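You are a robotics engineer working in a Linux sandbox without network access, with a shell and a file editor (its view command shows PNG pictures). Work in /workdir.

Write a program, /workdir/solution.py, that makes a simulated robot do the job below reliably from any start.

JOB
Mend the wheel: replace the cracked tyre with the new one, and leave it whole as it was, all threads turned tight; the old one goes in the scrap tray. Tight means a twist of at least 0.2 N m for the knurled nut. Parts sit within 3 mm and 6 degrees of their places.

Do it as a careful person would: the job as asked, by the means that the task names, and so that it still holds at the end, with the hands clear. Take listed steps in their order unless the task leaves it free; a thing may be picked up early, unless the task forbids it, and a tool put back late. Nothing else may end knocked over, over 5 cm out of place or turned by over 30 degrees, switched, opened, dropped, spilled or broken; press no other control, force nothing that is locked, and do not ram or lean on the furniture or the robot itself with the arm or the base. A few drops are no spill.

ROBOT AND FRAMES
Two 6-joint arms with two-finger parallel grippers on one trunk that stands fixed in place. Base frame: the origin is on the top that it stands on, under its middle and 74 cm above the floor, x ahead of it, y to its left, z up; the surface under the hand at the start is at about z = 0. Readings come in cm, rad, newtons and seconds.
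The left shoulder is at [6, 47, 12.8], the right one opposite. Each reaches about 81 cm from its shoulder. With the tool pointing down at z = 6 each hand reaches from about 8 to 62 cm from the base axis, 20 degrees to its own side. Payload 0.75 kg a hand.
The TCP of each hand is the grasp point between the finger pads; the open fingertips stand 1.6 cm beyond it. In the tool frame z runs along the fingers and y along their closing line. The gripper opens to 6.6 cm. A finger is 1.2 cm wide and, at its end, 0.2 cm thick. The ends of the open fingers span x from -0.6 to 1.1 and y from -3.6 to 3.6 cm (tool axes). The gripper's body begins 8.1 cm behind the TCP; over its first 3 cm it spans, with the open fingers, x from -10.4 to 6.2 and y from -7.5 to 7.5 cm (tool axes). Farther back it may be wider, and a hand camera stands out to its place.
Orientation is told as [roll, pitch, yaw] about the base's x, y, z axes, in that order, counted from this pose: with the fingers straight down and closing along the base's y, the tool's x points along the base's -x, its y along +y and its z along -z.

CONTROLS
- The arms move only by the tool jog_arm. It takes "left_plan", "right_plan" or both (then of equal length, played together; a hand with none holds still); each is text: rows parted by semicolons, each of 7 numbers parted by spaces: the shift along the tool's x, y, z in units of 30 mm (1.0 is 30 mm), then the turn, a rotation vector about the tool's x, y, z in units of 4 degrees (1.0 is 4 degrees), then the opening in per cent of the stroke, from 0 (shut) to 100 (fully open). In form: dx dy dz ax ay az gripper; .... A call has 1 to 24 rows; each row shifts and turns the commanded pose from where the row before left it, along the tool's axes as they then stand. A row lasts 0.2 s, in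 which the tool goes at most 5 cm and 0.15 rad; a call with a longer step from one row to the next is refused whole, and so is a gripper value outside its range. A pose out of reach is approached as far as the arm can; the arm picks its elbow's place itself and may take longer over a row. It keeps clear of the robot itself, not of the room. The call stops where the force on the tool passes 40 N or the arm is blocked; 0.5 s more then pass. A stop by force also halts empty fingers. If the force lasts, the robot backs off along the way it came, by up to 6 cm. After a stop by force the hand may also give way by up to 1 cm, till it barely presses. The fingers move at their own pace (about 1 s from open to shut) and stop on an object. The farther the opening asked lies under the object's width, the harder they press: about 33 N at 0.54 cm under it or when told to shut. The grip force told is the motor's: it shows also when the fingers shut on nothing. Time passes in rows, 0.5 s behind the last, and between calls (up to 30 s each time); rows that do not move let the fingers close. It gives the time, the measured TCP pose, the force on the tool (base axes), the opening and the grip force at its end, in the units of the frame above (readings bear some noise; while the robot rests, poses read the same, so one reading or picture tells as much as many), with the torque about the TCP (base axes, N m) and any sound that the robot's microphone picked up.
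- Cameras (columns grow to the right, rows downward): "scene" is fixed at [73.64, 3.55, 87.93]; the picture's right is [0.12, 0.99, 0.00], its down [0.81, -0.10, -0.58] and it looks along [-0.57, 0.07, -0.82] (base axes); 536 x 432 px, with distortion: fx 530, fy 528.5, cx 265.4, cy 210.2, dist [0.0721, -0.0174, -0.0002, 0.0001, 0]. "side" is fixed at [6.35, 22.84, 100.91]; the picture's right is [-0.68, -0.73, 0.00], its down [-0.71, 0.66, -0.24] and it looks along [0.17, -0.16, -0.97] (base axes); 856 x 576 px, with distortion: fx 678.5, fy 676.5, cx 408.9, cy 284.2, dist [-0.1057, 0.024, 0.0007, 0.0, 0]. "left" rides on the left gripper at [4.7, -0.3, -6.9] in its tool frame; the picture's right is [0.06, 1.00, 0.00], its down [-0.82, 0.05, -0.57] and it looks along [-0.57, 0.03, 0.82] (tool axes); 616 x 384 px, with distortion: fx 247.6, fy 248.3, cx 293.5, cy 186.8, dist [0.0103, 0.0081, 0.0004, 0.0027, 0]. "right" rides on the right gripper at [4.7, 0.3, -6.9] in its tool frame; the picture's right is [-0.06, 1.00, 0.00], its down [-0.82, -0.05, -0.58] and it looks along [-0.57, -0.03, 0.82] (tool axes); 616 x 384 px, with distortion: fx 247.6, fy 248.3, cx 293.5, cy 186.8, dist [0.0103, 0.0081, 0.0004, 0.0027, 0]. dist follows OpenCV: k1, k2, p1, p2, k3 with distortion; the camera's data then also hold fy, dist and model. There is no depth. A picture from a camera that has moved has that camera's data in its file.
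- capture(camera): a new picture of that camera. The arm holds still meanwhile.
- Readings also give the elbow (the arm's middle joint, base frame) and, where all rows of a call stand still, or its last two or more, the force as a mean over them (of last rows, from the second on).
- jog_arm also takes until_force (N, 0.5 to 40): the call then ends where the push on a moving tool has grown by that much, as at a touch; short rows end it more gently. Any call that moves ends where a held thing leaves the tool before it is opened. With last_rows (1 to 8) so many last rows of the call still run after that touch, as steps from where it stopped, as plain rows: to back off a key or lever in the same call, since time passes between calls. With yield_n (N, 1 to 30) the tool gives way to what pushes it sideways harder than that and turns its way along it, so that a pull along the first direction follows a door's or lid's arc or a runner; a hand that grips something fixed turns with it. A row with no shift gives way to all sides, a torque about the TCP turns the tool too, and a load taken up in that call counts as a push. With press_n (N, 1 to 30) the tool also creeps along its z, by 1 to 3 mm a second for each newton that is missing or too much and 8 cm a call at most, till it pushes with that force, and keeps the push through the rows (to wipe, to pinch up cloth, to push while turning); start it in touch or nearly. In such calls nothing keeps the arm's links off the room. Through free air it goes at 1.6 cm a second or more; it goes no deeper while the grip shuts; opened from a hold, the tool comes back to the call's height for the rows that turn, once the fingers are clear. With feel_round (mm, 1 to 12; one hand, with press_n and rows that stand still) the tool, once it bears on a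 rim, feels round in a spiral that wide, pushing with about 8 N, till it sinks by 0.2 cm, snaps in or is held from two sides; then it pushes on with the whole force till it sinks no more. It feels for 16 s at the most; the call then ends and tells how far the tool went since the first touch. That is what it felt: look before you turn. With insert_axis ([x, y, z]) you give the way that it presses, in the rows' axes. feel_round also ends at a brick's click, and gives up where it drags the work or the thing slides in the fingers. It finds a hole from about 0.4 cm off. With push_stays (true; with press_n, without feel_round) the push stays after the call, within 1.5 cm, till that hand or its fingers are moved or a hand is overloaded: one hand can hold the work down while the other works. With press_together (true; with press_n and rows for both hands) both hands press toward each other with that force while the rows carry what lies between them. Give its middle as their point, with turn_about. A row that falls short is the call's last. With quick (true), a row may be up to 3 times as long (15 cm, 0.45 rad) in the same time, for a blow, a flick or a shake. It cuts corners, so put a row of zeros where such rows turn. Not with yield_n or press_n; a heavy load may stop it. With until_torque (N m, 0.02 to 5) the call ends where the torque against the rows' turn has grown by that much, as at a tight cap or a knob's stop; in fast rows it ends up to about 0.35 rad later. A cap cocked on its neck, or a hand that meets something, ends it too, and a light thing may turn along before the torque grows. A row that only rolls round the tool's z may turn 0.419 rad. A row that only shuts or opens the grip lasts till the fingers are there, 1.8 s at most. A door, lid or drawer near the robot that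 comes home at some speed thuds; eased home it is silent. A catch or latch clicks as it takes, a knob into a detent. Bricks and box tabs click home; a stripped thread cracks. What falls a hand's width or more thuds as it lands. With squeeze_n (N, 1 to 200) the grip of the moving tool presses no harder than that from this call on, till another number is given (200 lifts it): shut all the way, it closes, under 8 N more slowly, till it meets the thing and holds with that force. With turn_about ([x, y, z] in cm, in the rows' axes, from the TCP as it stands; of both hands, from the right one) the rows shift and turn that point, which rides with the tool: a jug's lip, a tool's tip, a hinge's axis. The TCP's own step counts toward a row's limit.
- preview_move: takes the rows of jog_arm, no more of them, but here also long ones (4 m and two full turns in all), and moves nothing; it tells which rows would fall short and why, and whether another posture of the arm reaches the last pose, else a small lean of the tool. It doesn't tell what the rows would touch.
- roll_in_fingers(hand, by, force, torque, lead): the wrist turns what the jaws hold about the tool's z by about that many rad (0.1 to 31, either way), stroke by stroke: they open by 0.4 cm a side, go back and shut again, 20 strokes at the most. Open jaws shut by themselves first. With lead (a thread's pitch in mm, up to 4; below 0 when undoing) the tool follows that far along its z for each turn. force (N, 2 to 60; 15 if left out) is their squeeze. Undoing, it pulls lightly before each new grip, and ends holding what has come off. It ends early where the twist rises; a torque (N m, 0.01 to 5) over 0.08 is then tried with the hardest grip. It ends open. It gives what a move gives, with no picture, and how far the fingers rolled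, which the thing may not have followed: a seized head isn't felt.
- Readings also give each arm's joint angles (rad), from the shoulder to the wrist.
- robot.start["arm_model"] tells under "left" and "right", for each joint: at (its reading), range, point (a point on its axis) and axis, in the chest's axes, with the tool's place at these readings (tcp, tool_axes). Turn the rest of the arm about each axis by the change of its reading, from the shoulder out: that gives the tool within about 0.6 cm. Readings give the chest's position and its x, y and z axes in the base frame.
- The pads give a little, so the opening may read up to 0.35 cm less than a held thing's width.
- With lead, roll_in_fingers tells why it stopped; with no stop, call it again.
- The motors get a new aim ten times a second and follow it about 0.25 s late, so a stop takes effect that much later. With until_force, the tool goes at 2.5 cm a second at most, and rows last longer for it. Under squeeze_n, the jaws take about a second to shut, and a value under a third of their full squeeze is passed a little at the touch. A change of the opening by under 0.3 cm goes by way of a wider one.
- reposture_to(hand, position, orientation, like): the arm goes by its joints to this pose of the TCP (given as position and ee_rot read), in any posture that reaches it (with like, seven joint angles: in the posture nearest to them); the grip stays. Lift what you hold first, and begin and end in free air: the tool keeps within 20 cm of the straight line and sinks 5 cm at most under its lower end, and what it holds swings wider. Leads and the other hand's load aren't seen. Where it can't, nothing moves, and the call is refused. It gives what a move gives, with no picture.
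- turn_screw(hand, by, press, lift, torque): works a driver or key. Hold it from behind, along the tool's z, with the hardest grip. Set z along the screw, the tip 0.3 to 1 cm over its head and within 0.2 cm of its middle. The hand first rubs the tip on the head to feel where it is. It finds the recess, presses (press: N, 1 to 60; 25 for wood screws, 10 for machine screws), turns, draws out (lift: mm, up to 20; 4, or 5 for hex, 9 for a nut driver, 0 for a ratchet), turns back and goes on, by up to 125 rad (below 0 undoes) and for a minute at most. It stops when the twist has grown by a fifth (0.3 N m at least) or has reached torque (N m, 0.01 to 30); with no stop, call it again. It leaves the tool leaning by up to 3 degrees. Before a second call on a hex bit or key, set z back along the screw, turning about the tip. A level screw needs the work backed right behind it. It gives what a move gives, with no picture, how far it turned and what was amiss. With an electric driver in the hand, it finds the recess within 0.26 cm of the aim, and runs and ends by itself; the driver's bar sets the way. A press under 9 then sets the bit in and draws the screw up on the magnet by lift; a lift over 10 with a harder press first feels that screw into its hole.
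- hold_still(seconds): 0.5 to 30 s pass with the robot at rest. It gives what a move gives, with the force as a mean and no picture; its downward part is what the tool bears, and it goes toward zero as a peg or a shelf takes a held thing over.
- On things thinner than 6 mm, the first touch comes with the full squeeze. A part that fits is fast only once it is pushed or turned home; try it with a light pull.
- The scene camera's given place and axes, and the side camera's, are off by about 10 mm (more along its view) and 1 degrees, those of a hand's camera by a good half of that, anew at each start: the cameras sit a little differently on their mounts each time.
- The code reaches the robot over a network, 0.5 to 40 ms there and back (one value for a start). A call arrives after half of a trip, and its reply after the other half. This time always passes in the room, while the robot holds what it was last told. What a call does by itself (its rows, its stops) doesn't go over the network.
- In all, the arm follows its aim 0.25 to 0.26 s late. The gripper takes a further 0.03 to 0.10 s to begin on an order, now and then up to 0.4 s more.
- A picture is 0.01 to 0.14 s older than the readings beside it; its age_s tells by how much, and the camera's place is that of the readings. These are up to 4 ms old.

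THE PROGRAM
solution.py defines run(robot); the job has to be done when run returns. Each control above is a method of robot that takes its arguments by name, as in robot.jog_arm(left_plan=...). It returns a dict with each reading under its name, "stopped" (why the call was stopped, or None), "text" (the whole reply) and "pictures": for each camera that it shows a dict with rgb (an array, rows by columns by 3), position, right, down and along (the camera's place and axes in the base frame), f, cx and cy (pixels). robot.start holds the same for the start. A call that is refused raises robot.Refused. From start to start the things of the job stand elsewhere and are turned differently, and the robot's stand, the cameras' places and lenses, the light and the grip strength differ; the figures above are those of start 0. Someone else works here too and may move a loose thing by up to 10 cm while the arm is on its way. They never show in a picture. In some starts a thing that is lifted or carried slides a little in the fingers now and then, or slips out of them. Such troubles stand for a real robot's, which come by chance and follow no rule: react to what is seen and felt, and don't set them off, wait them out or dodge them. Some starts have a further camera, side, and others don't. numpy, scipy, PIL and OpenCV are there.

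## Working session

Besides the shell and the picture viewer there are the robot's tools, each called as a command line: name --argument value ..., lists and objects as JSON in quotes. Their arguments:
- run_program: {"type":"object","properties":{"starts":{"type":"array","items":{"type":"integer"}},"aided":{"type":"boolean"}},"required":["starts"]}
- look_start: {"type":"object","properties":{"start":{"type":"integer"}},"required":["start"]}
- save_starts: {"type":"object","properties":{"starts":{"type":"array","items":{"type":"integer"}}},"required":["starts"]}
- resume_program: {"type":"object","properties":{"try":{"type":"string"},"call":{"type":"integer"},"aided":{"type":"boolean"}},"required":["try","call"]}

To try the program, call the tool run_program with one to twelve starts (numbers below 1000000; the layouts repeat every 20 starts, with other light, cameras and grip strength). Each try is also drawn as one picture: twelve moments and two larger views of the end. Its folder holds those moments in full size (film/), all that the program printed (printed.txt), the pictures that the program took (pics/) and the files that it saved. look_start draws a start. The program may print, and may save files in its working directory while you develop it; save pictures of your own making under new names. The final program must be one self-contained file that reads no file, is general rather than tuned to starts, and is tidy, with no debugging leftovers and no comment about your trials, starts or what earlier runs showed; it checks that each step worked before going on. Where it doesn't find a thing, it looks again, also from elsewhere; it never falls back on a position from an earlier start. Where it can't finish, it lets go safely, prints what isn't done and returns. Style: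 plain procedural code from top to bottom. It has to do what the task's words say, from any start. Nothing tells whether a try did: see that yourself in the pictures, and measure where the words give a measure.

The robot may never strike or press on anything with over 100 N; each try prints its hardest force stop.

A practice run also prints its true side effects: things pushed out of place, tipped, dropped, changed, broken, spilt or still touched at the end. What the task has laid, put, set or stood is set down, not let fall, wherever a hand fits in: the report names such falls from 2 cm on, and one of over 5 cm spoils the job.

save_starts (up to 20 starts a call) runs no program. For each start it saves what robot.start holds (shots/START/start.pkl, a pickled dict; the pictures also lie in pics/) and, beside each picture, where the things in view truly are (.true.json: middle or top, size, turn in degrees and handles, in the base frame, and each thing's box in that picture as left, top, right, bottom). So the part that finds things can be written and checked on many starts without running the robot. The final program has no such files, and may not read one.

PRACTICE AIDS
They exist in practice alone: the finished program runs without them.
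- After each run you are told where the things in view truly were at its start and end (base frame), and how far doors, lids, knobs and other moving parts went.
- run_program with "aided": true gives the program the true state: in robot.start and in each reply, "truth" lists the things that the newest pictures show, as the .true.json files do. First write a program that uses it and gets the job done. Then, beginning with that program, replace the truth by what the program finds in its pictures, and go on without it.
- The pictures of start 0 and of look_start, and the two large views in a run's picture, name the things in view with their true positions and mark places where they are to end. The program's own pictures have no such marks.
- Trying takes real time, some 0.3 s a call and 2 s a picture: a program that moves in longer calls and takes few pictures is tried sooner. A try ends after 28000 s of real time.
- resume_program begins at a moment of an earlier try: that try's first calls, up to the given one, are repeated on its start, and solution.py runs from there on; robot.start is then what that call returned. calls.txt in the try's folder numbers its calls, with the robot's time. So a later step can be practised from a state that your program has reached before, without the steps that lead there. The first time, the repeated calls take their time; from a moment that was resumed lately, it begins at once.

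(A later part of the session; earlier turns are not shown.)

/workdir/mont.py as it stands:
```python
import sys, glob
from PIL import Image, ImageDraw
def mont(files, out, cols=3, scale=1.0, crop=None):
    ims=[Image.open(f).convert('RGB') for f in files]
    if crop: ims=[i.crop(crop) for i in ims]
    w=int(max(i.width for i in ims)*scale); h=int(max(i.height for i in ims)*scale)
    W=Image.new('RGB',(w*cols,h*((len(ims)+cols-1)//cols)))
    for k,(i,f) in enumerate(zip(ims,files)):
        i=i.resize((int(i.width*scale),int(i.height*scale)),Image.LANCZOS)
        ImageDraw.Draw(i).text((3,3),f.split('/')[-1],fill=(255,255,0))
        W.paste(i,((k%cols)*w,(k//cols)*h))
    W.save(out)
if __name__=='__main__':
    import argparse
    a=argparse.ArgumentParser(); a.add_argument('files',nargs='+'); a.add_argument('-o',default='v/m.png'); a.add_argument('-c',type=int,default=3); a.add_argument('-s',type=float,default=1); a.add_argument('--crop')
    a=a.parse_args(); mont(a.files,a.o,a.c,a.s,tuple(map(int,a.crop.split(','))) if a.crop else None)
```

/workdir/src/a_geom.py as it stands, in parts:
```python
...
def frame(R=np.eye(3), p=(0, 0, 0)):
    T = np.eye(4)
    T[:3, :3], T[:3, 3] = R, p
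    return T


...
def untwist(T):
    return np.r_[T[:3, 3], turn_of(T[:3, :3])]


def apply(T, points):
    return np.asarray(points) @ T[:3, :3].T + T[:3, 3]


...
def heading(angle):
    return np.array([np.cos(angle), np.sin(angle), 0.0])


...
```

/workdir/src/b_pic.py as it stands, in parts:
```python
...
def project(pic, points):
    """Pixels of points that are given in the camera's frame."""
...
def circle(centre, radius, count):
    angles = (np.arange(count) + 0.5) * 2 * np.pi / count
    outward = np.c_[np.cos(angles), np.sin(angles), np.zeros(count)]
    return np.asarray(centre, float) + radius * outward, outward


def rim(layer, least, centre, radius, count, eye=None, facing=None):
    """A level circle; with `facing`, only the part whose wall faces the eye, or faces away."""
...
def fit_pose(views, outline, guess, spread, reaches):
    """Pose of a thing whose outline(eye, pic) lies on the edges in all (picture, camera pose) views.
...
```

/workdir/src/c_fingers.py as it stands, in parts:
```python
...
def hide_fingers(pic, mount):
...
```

```bash
cd /workdir && cat src/c_fingers.py src/d_arm.py src/e_move.py src/dbg.py
```

```text
# ---------------------------------------------------------------- the fingers as the hand's camera sees them

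# Straight edges of the finger on the tool's +y side, y counted from its pad: start, direction.
NEAR_EDGE = np.array([[0.838, 0.173, 1.6], [0.199, 0.439, -1.0]])
TIP_EDGE = np.array([[0.0, 0.009, 1.6], [1.0, -0.062, -0.069]])
FAR_EDGE = np.array([[-0.146, -0.006, 1.6], [-0.363, 0.100, -1.0]])


def finger_line(line, distances, gap, side):
    return (line[0] + np.outer(distances, line[1]) + [0, gap / 2, 0]) * [1, side, 1]


def finger_outline(eye, pic):
    edges = []
    for side in (1, -1):
        for line, distances, outward in ((NEAR_EDGE, np.linspace(0.15, 3.3, 30), [1, 0, 0]),
                                         (TIP_EDGE, np.linspace(-0.05, 0.4, 6), [0, -side, 0]),
                                         (FAR_EDGE, np.linspace(0.15, 5.5, 30), [0, -side, 0])):
            points = finger_line(line, distances, pic["gap"], side)
            edges.append(edge("dark", 8, points, line[1] * [1, side, 1], outward))
    return edges


def hide_fingers(pic, mount):
    for side in (1, -1):
        near = finger_line(NEAR_EDGE, [0, 3.0], pic["gap"], side)
        far = finger_line(FAR_EDGE, [0, 7.0], pic["gap"], side)
        tip = finger_line(NEAR_EDGE, [0], pic["gap"] - 0.35, side)
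        root = np.vstack([near[1:], far[1:]])
        hide(pic, apply(inv(mount), np.vstack([near, far, tip])))
        hide(pic, apply(inv(mount), np.vstack([root, root + [0, 9 * side, 0]])))


def fit_mount(pics, given):
    """Where the camera truly sits on the hand, from the fingers' edges at several openings."""
    views = [(pic, given) for pic in pics]
    spread = [1, 1, 1, 0.02, 0.02, 0.02]
    guesses = [frame(p=given[:3, :3] @ [x, y, z]) for z in (0, -1.2, 1.2)
               for x, y in ((0, 0), (0.7, 0), (-0.7, 0), (0, 0.7), (0, -0.7))]
    best = None
    for guess in guesses:
        fit = fit_pose(views, finger_outline, guess, spread, (20, 12, 6, 3, 2, 2))
        if best is None or fit.hits > best.hits:
            best = fit
        if best.share > 0.85:
            break
    return inv(best.pose) @ given, best.share


# ---------------------------------------------------------------- the arms: where the hand truly is

JOINTS = [0, 1, 3, 4, 5, 6]
# How far the real arm may differ from its model: six joint offsets, the shift of its foot,
# the lengths of upper arm and forearm, and the sag of shoulder and elbow.
ERROR_SPREAD = np.r_[np.radians([1.5, 1.5, 2.0, 3.5, 2.5, 2.5]), 1.0, 1.0, 0.25, 0.15, 0.15, 0.005, 0.005]


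def make_arm(start, name):
    model, chest = start["arm_model"][name], np.array(start["chest position"])
    axes = np.array(model["axis"])[JOINTS]
    u, _, vt = np.linalg.svd(np.array(model["tool_axes"]).T)
    points = np.array(model["point"])[JOINTS] + chest
    return SimpleNamespace(
        name=name, side=np.sign(points[0, 1]), at=np.array(model["at"])[JOINTS], points=points,
        axes=axes / norm(axes, axis=1)[:, None], tool=frame(u @ vt, np.array(model["tcp"]) + chest),
        limits=np.array(model["range"])[JOINTS], shoulder=points[1], errors=np.zeros(len(ERROR_SPREAD)),
        sightings=[], residue=np.zeros(6), opening=100, mount=None)


def forward(arm, q):
    """Tool pose, Jacobian and joint places that the model gives for these joint angles."""
    T, axes, points = np.eye(4), [], []
    for axis, point, angle in zip(arm.axes, arm.points, q - arm.at):
        axes.append(T[:3, :3] @ axis)
        points.append(apply(T, point))
        R = turn(axis * angle)
        T = T @ frame(R, point - R @ point)
    T, axes, points = T @ arm.tool, np.array(axes), np.array(points)
    return T, np.vstack([np.cross(axes, T[:3, 3] - points).T, axes.T]), points


def real_forward(arm, q, errors):
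    T, J, points = forward(arm, q + errors[:6])
    upper, fore = points[2] - points[1], points[4] - points[2]
    sag = errors[11] * J[:, 1] * norm((upper + fore)[:2]) / 50 + errors[12] * J[:, 2] * norm(fore[:2]) / 30
    stretch = errors[9] * upper / norm(upper) + errors[10] * fore / norm(fore)
    return displaced(T, sag + np.r_[errors[6:9] + stretch, 0, 0, 0]), J


def solve_joints(model, T, q):
    """Joint angles near q at which model(q) gives the pose T, or None."""
    for _ in range(60):
        reached, J = model(q)[:2]
        miss = difference(T, reached)
        if norm(miss[:3]) < 1e-3 and norm(miss[3:]) < 1e-4:
            return q
        step = np.linalg.solve(J + 1e-9 * np.eye(6), miss)
        q = q + step * min(1.0, 0.3 / np.abs(step).max())
    return None


def take_reading(arm, reply):
    R = Rotation.from_euler("xyz", reply[arm.name + "_ee_rot"]).as_matrix() @ FINGERS_DOWN
    arm.read = frame(R, reply[arm.name + "_position"])
    q = np.array(reply[arm.name + "_joint angles"])[JOINTS]
    finer = solve_joints(lambda q: forward(arm, q), arm.read, q)
    arm.q = finer if finer is not None and np.abs(finer - q).max() < 0.01 else q
    arm.gap = reply[arm.name + "_finger_gap"]
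    arm.grip_force = reply[arm.name + "_finger_force"]
    arm.force = np.array(reply[arm.name + "_ft_force"])


def true_pose(arm, q=None):
    return displaced(real_forward(arm, arm.q if q is None else q, arm.errors)[0], arm.residue)


def joints_for(arm, T, q=None):
    aim = displaced(T, -arm.residue)
    return solve_joints(lambda q: real_forward(arm, q, arm.errors), aim, arm.q if q is None else q)


def learn(arm, T, spread):
    """Takes in that the hand was seen at pose T, and fits the arm's errors to all such sightings."""
    arm.sightings = arm.sightings[:8] + arm.sightings[8:][-16:] + [(arm.q, T, np.asarray(spread))]

    def misses(errors):
        return np.concatenate([difference(real_forward(arm, q, errors)[0], seen) / s
                               for q, seen, s in arm.sightings] + [errors / ERROR_SPREAD])

    for _ in range(2 if len(arm.sightings) < 4 else 1):
        now = misses(arm.errors)
        J = np.array([(misses(arm.errors + 1e-3 * step) - now) * 1e3 for step in np.diag(ERROR_SPREAD)]).T
        arm.errors = arm.errors - np.linalg.lstsq(J, now, rcond=None)[0] * ERROR_SPREAD
    arm.residue = difference(T, real_forward(arm, arm.q, arm.errors)[0])


# ---------------------------------------------------------------- moving

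def call(job, control, **arguments):
    reply = getattr(job.robot, control)(**arguments)
    for arm in job.arms.values():
        take_reading(arm, reply)
    job.reply = reply
    DEBUG(job, control, arguments)
    return reply


def rows_between(A, B, opening, step=3.0, angle=0.13, count=None):
    rotvec = turn_of(A[:3, :3].T @ B[:3, :3])
    way = B[:3, 3] - A[:3, 3]
    count = count or int(max(1, np.ceil(norm(way) / step), np.ceil(norm(rotvec) / angle)))
    return [np.r_[(A[:3, :3] @ turn(rotvec * i / count)).T @ way / count / 3,
                  np.degrees(rotvec) / count / 4, opening] for i in range(count)]


def play(job, arm, rows, **options):
    for first in range(0, len(rows), 24):
        plan = "; ".join(" ".join(f"{v:.5f}" for v in row) for row in rows[first:first + 24])
        reply = call(job, "jog_arm", **{arm.name + "_plan": plan}, **options)
        if reply["stopped"]:
            break
    return reply


def still_rows(arm, count):
    return [np.r_[np.zeros(6), arm.opening]] * count


def move(job, arm, T, step=3.0, **options):
    """One straight move that would bring the hand truly to pose T if its joints had no friction."""
    q = joints_for(arm, T)
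    return play(job, arm, rows_between(arm.read, forward(arm, q)[0], arm.opening, step), **options)


def settle(job, arm, T, within=0.08, tries=8):
    for _ in range(tries):
        miss = difference(T, true_pose(arm))
        if norm(miss[:2]) < within and abs(miss[2]) < 2 * within and norm(miss[3:]) < 0.012:
            break
        move(job, arm, T)


def set_fingers(job, arm, gap, **options):
    arm.opening = float(np.clip(gap / 6.6 * 100, 0, 100))
    return play(job, arm, still_rows(arm, 1), **options)


def picture(job, arm):
    pic = job.robot.capture(camera=arm.name)["pictures"][arm.name]
    pic["gap"] = arm.gap
    if arm.mount is not None:
        hide_fingers(pic, arm.mount)
        pic["pose"] = true_pose(arm) @ arm.mount
    DEBUG(job, "picture", dict(arm=arm, pic=pic))
    return pic


import pickle, os, sys, copy, time
np.set_printoptions(precision=2, suppress=True, linewidth=200)
_F = [None]
PICS = []
def say(*a):
    if _F[0] is None: _F[0] = open('dbg.txt', 'w')
    print(*a, file=_F[0], flush=True)
def dg(v): return np.r_[v[:3], np.degrees(v[3:])]
_N = [0]
def DEBUG(job, control, a):
    _N[0] += 1
    if control == 'picture':
        pic = {k: v for k, v in a['pic'].items() if k not in ('layers', 'hidden')}
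        arm = a['arm']
        rec = dict(n=_N[0], pic=pic, tag=getattr(job, 'tag', ''))
        if arm is not None: rec.update(h=arm.name, q=arm.q, mount=arm.mount, true=true_pose(arm))
        os.makedirs('pk', exist_ok=True); pickle.dump(rec, open('pk/%04d.pkl' % _N[0], 'wb'))
        say('#%d picture' % _N[0], arm.name if arm else '')
        return
    r = job.reply
    h = a.get('hand') or ('left' if 'left_plan' in a else 'right' if 'right_plan' in a else getattr(job, 'lasth', 'left'))
    job.lasth = h
    arm = job.arms[h]; T = true_pose(arm)
    opts = {k: v for k, v in a.items() if not k.endswith('_plan') and k != 'hand'}
    extra = [l for l in r['text'].split('\n') if not l.startswith(('clock', 'left_', 'right_', 'chest', 'left joints', 'right joints'))]
    say('#%d t=%.1f %s %s' % (_N[0], r['clock'], control[:4], h[0]), T[:3, 3], 'yaw %.1f' % np.degrees(bearing(-T[:3, 0])), 'lean', np.degrees(T[:2, 2]), 'F', arm.force, 'Tz', r[h + '_ft_torque'][2], 'gap', arm.gap, arm.grip_force, opts or '', r['stopped'] or '', ' | '.join(extra))
def save_state(job, name):
    d = {k: v for k, v in vars(job).items() if k not in ('robot', 'reply')}
    pickle.dump(d, open(name + '.pkl', 'wb')); say('STATE', name, 'after call', _N[0])
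def load_state(robot, path):
    job = SimpleNamespace(**pickle.load(open('/workdir/runs/' + path + '.pkl', 'rb'))); job.robot = robot
    call(job, 'hold_still', seconds=0.5)
    return job
def true_things(job, name=None):
    t = job.robot.capture(camera='scene').get('truth') or []; _N[0] += 1
    return [(x['name'][:9], x.get('centre'), x.get('yaw'), x.get('tilt')) for x in t if 'centre' in x and (name is None or name in x['name'])]
```

```bash
cd /workdir && cat exp/common.py && ls runs/009_start7 runs/009_start7/pics runs/009_start7/pk && tail -30 runs/009_start7/calls.txt
```

```text
STUDS = [4.0 * heading(a) for a in np.radians([0, 120, 240])]
def wheel_outline(nuts):
    def outline(eye, pic):
        E = [rim('red', 20, [0, 0, 9.3], 6.6, 160, eye, False)]
        for k in nuts:
            c = STUDS[k] + [0, 0, 11.99]
            E += [rim('dark', 6, c, 0.424, 24), rim('not red', 20, c, 1.322, 48, eye, False)]
        return E
    return outline
def look(job, arm, outline, wide=False, spread=None):
    pic = picture(job, arm)
    best = None
    for dx, dy in ([(x, y) for x in (0, -1.5, 1.5) for y in (0, -1.5, 1.5)] if wide else [(0, 0)]):
        fit = fit_pose([(pic, pic['pose'])], outline, job.wheel @ shift(dx, dy), spread or ([2, 2, 2, .08, .08, .08] if wide else [.4, .4, .4, .02, .02, .02]), (30, 20, 12, 6, 4, 2, 2) if wide else (10, 6, 3, 2, 2))
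        if best is None or fit.hits > best.hits: best = fit
    T = job.wheel @ inv(best.pose) @ true_pose(arm)
    say('   look', best.hits, '%.2f' % best.share, dg(difference(T, true_pose(arm))))
    if best.share > 0.5: learn(arm, T, [.05, .05, .05, .003, .003, .003])
    return pic
def travel(job, arm, p, yaw, lean=0):
    move(job, arm, hand_pose(p, yaw, lean))
def begin(robot):
    job = SimpleNamespace(robot=robot, arms={n: make_arm(robot.start, n) for n in ('left', 'right')})
    for arm in job.arms.values(): take_reading(arm, robot.start)
    W = np.array([t for t in robot.start['truth'] if t['name'] == 'clamp plate'][0]['centre']) * [1, 1, 0]
    job.wheel = frame(p=W)
    job.truth = {t['name']: np.array(t.get('centre', t.get('top'))) for t in robot.start['truth']}
    for arm in job.arms.values():
        travel(job, arm, [22, 28 * arm.side, 24], -1.0 * arm.side)
        pics = []
        for g in (6.6, 4.5, 2.6):
            set_fingers(job, arm, g); pics.append(picture(job, arm))
        arm.mount, share = fit_mount(pics, inv(arm.read) @ camera_pose(pics[-1]))
        say('mount', dg(untwist(arm.mount)), share)
        arm.opening = 100
    for arm in job.arms.values():
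        yaw = bearing(W - arm.shoulder)
        for i, (back, z, lean) in enumerate(((7, 18, 0), (5, 15, 0))):
            travel(job, arm, W - back * heading(yaw) + z * UP, yaw, lean)
            look(job, arm, wheel_outline([0, 1, 2]), i == 0)
        say('errors', np.degrees(arm.errors[:6]), arm.errors[6:])
        travel(job, arm, [22, 28 * arm.side, 24], -1.0 * arm.side)
    return job
def roll_rows(arm, q6):
    """Rows that turn the wrist alone to the joint angle q6."""
    J = forward(arm, arm.q)[1]
    angle = (q6 - arm.q[5]) * np.sign(J[3:, 5] @ arm.read[:3, 2])
    n = int(np.ceil(abs(angle) / 0.41))
    return [np.r_[0, 0, 0, 0, 0, np.degrees(angle) / n / 4, arm.opening]] * n
def ccw(arm): return np.sign(forward(arm, arm.q)[1][5, 5])
def yaw_of(T): return bearing(-T[:3, 0])
def upright(arm, p): return hand_pose(p, yaw_of(true_pose(arm)))
def open_row(arm, gap):
    arm.opening = gap / 6.6 * 100
    return still_rows(arm, 1)
def unscrew(job, arm, k, nuts, turns=6.3, span=2.6):
    W = job.wheel[:3, 3]; c = W + STUDS[k]; yaw = bearing(W - arm.shoulder)
    arm.opening = 4.4 / 6.6 * 100
    travel(job, arm, c + 15.5 * UP, yaw); settle(job, arm, hand_pose(c + 14.5 * UP, yaw), .2, 3)
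    look(job, arm, wheel_outline(nuts))
    s = ccw(arm); done = 0
    play(job, arm, roll_rows(arm, -s * span))
    while True:
        settle(job, arm, upright(arm, c + (11.9 + done / 2 / np.pi * .125) * UP), .15, 5)
        set_fingers(job, arm, 0, squeeze_n=25 if done == 0 else 12)
        q = arm.q[5]
        last = turns * 2 * np.pi - done < 2 * span
        play(job, arm, roll_rows(arm, s * span if not last else max(q * s + turns * 2 * np.pi - done, 0) * s))
        done += s * (arm.q[5] - q)
        say('done', done, arm.q)
        if last: break
        play(job, arm, open_row(arm, 4.0) + roll_rows(arm, -s * span))
    picture(job, arm)
    say(true_things(job, 'nut'))
    T = true_pose(arm)
    move(job, arm, shift(z=3.5) @ T, step=.4, until_force=15)
    picture(job, arm)
    say(true_things(job, 'nut'))
def put(job, arm, p, yaw, gap, tcp_z):
    T = true_pose(arm); p = np.array(p, float)
    move(job, arm, shift(z=max(0, 17 - T[2, 3])) @ T)
    travel(job, arm, p + 17 * UP, yaw)
    travel(job, arm, p + (tcp_z + 2) * UP, yaw)
    settle(job, arm, hand_pose(p + (tcp_z + 1) * UP, yaw), .3, 3)
    picture(job, arm)
    move(job, arm, hand_pose(p + (tcp_z - 1) * UP, yaw), step=.15, until_force=4)
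    picture(job, arm)
    set_fingers(job, arm, gap)
    travel(job, arm, p + (tcp_z + 5) * UP, yaw)
    picture(job, arm)
    travel(job, arm, p + 17 * UP, yaw)
    picture(job, arm)
runs/009_start7:
bare.pkl
calls.txt
dbg.txt
film
film.png
n0.pkl
n1.pkl
n2.pkl
pics
pk
printed.txt
solution.py

runs/009_start7/pics:
034_left.json
034_left.png
075_left.json
075_left.png
076_scene.json
076_scene.png
078_left.json
078_left.png
079_scene.json
079_scene.png
085_left.json
085_left.png
087_left.json
087_left.png
090_left.json
090_left.png
093_left.json
093_left.png
094_scene.json
094_scene.png
098_left.json
098_left.png
137_left.json
137_left.png
138_scene.json
138_scene.png
140_left.json
140_left.png
141_scene.json
141_scene.png
146_left.json
146_left.png
148_left.json
148_left.png
152_left.json
152_left.png
154_left.json
154_left.png
155_scene.json
155_scene.png
159_left.json
159_left.png
196_left.json
196_left.png
197_scene.json
197_scene.png
199_left.json
199_left.png
200_scene.json
200_scene.png
205_left.json
205_left.png
207_left.json
207_left.png
210_left.json
210_left.png
212_left.json
212_left.png
213_scene.json
213_scene.png
215_left.json
215_left.png
217_left.json
217_left.png
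219_left.json
219_left.png
221_left.json
221_left.png
223_left.json
223_left.png

runs/009_start7/pk:
0005.pkl
0036.pkl
0039.pkl
0045.pkl
0047.pkl
0050.pkl
0052.pkl
0057.pkl
0088.pkl
0091.pkl
0097.pkl
0099.pkl
0102.pkl
0104.pkl
0109.pkl
0141.pkl
0144.pkl
0150.pkl
0152.pkl
0155.pkl
0157.pkl
0160.pkl
0162.pkl
0164.pkl
0166.pkl
0168.pkl
164 273.0 s jog_arm
165 273.0 s capture
166 273.0 s capture
167 275.4 s jog_arm
168 275.4 s capture
169 275.4 s capture
170 276.2 s jog_arm
171 278.7 s jog_arm
172 280.2 s jog_arm
173 280.9 s jog_arm
174 281.0 s capture
175 283.7 s jog_arm
176 283.7 s capture
177 284.7 s jog_arm
178 285.6 s jog_arm
179 285.6 s capture
180 287.1 s jog_arm
181 287.1 s capture
182 287.1 s capture
183 289.2 s jog_arm
184 289.3 s capture
185 291.6 s jog_arm
186 291.6 s capture
187 293.8 s jog_arm
188 293.8 s capture
189 295.0 s jog_arm
190 295.0 s capture
191 296.2 s jog_arm
192 296.2 s capture
193 297.6 s jog_arm
```

```bash
cd /workdir && cat exp/e6.py && cd runs/009_start7/pics && python3 /workdir/mont.py 2>/dev/null; cd /workdir && python3 mont.py runs/009_start7/pics/{196,199,205,207,210,212}_left.png -c 2 -s 1.3
```

```text
def run(robot):
    job = load_state(robot, '005_start7/s0')
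    W = job.wheel[:3, 3]
    arm = job.arms['left']
    nuts = [0, 1, 2]
    for k, p in ((1, [12, 16, 0]), (2, [12, 22, 0]), (0, [8, 19, 0])):
        t = time.time()
        unscrew(job, arm, k, nuts); nuts.remove(k)
        put(job, arm, p, -np.pi / 2, 4.4, 2.6)
        say(true_things(job, 'nut'), time.time() - t)
        save_state(job, 'n%d' % len(nuts))
    yaw = bearing(W - arm.shoulder)
    arm.opening = 100
    for d, z, lean, dy in ((0, 17, 0, 0), (0, 14, 0, 1), (-5, 14, 0, 0), (-11, 12, 0, 0), (-11, 10, -.4, 0)):
        travel(job, arm, W + d * heading(yaw) + z * UP, yaw + dy, lean)
        look(job, arm, wheel_outline([]))
    travel(job, arm, W - 11 * heading(yaw) + 17 * UP, yaw)
    save_state(job, 'bare')
```

View /workdir/v/m.png

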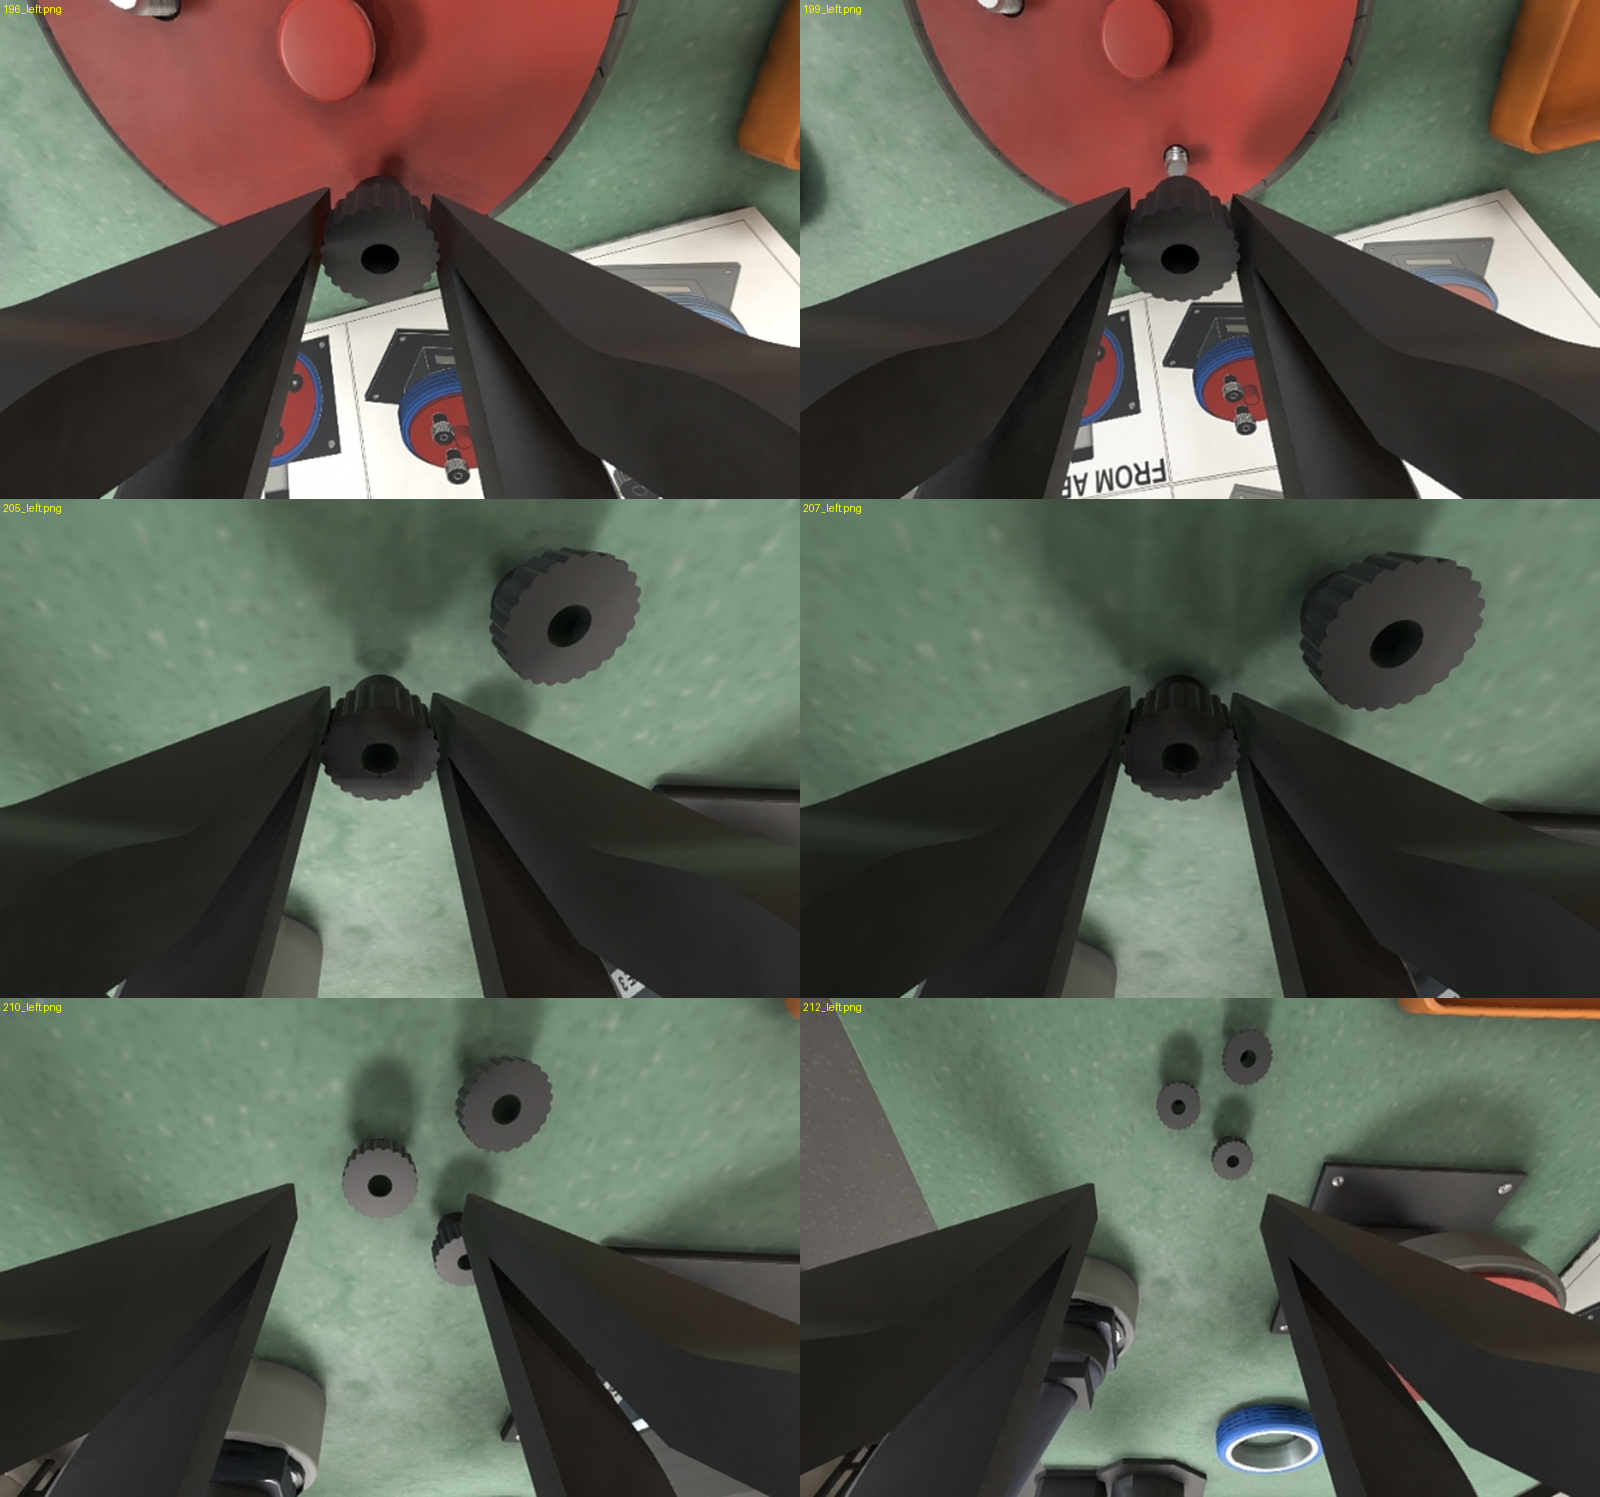

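```bash
cd /workdir && python3 mont.py runs/009_start7/pics/{215,217,219,221,223}_left.png runs/009_start7/pics/213_scene.png -c 2 -s 1.5
```

```text
(no output)
```

View /workdir/v/m.png

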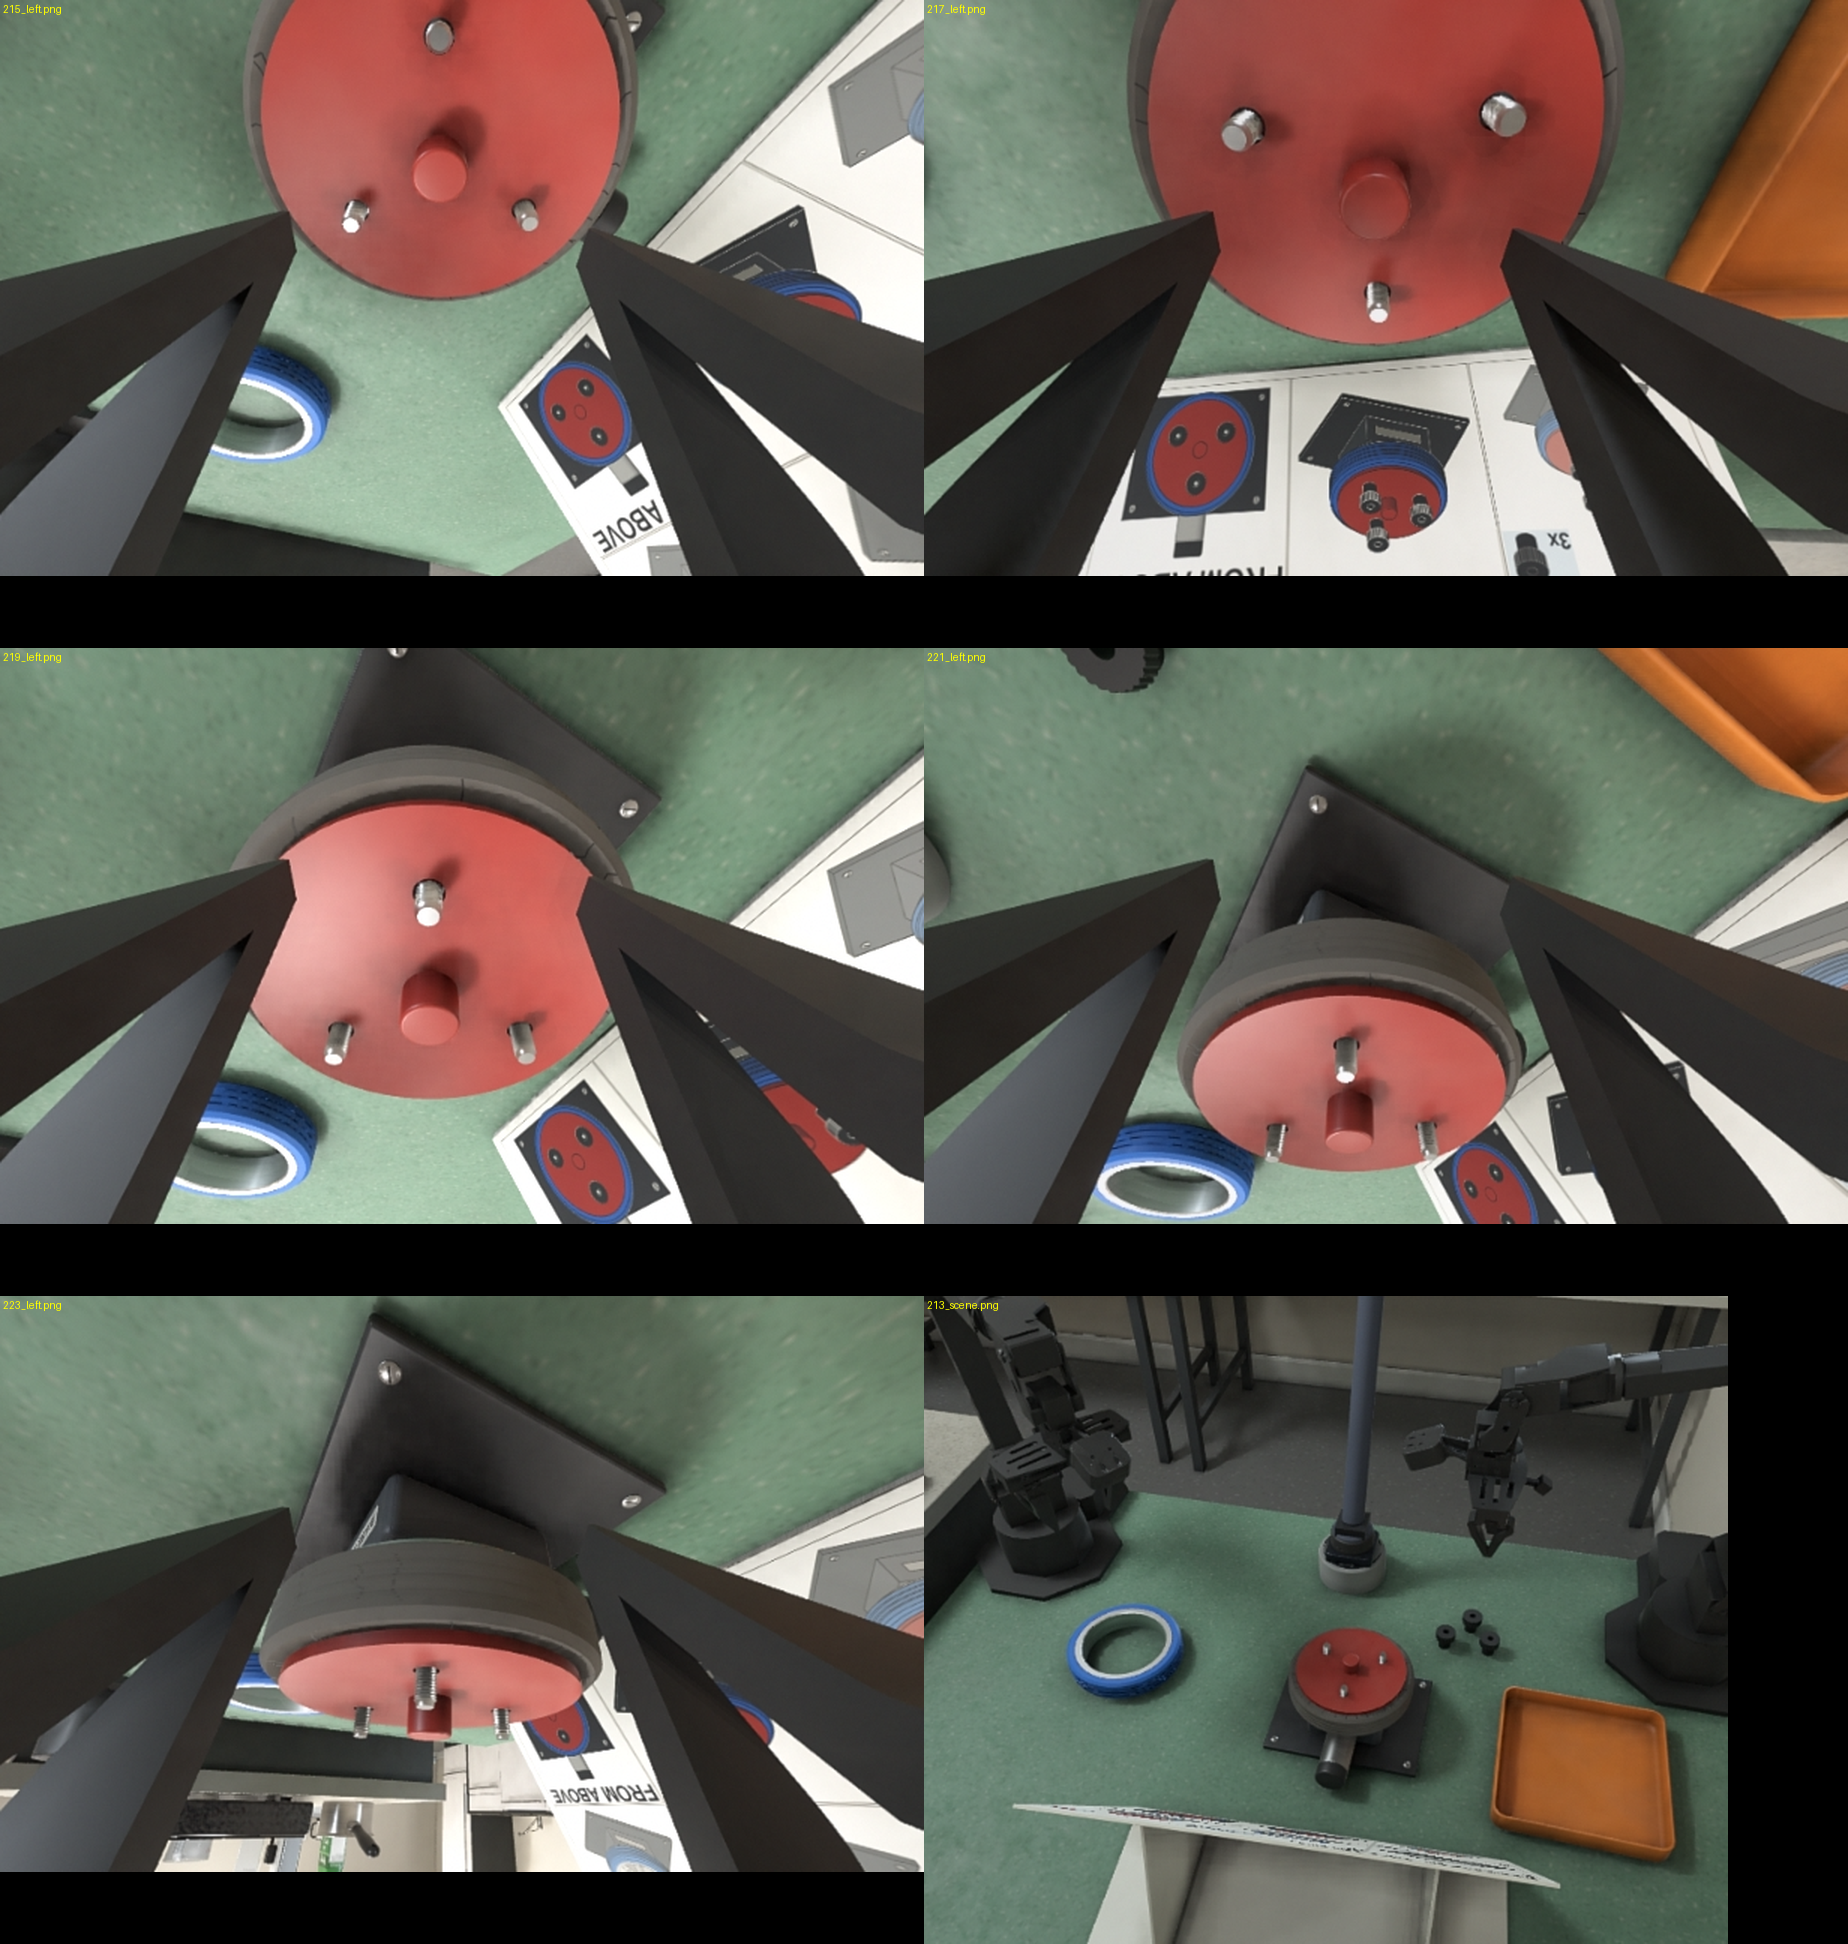

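```bash
cd /workdir && cat > ov.py <<'EOF'
"""offline helpers: load the library and recorded pictures, draw overlays"""
import pickle, glob, os
src = ''.join(open(f).read() for f in sorted(glob.glob('/workdir/src/[a-y]_*.py')))
exec(src)
np.set_printoptions(precision=3, suppress=True, linewidth=200)
def DEBUG(*a): pass
def say(*a): print(*a)
def dg(v): return np.r_[v[:3], np.degrees(v[3:])]
def load(run, n):
    r = pickle.load(open('/workdir/runs/%s/pk/%04d.pkl' % (run, n), 'rb'))
    pic = r['pic']
    if r.get('mount') is not None:
        hide_fingers(pic, r['mount']); pic['mount'] = r['mount']; pic['true'] = r['true']
    return pic
def draw(pic, cam, curves, centre=None, half=60, s=5):
    img = cv2.resize(pic['rgb'][..., ::-1], None, fx=s, fy=s, interpolation=cv2.INTER_CUBIC)
    for pts, col in curves:
        uv = (project(pic, apply(inv(cam), pts)) + .5) * s - .5
        for u, v in uv:
            if abs(u) < 1e4 and abs(v) < 1e4: cv2.circle(img, (int(round(u)), int(round(v))), 1, col, -1)
    if centre is not None:
        u, v = (project(pic, apply(inv(cam), np.array(centre, float)[None]))[0] * s).astype(int)
        P = 2000; img = cv2.copyMakeBorder(img, P, P, P, P, cv2.BORDER_CONSTANT)
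        u, v = np.clip(u, -1000, 616 * s + 1000), np.clip(v, -1000, 384 * s + 1000)
        img = img[P + v - half * s:P + v + half * s, P + u - half * s:P + u + half * s]
    return img
def sheet(imgs, cols, name='v/m.png'):
    h = max(i.shape[0] for i in imgs); w = max(i.shape[1] for i in imgs)
    rows = (len(imgs) + cols - 1) // cols
    out = np.zeros((rows * h, cols * w, 3), 'u1')
    for k, i in enumerate(imgs): out[k // cols * h:k // cols * h + i.shape[0], k % cols * w:k % cols * w + i.shape[1]] = i
    cv2.imwrite('/workdir/' + name, out)
G, Y, C = (0, 255, 0), (0, 255, 255), (255, 255, 0)
EOF
cat > t1.py <<'EOF'
exec(open('ov.py').read())
STUDS = [4.0 * heading(a) for a in np.radians([0, 120, 240])]
W = frame(p=[26.5, 5.5, 0])
st = pickle.load(open('runs/009_start7/bare.pkl','rb')); W = st['wheel']; print(W)
imgs = []
for n in (160, 162, 164, 166, 168):
    pic = load('009_start7', n)
    fit = fit_pose([(pic, pic['pose'])], lambda eye, pic: [rim('red', 20, [0, 0, 9.3], 6.6, 160, eye, False)], W, [.3, .3, .3, .01, .01, .01], (6, 3, 2, 2))
    cam = inv(fit.pose) @ pic['pose']; print(fit.share, dg(untwist(inv(W) @ fit.pose)))
    for c in STUDS + [np.zeros(3)]:
        if norm(c): cur = [(circle(c + [0, 0, 9.3], .45, 24)[0], G), (circle(c + [0, 0, 10.6], .3, 24)[0], Y)]
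        else: cur = [(circle(c + [0, 0, 9.3], .9, 40)[0], G), (circle(c + [0, 0, 10.9], .9, 40)[0], Y)]
        imgs.append(draw(pic, cam, cur, c + [0, 0, 10], 32, 6))
sheet(imgs, 4)
EOF
python3 t1.py
```

```text
[[ 1.   0.   0.  26.5]
 [ 0.   1.   0.   5.5]
 [ 0.   0.   1.   0. ]
 [ 0.   0.   0.   1. ]]
1.0 [-0.047  0.048 -0.05  -0.049  0.069 -0.   ]
1.0 [ 0.02   0.014  0.006  0.044 -0.169  0.   ]
0.9861111111111112 [ 0.016  0.188 -0.     0.04  -0.053  0.   ]
0.941747572815534 [ 0.092 -0.068 -0.125  0.35   0.421  0.   ]
0.6666666666666666 [ 0.187  0.008 -0.006 -0.001 -0.256  0.   ]
```

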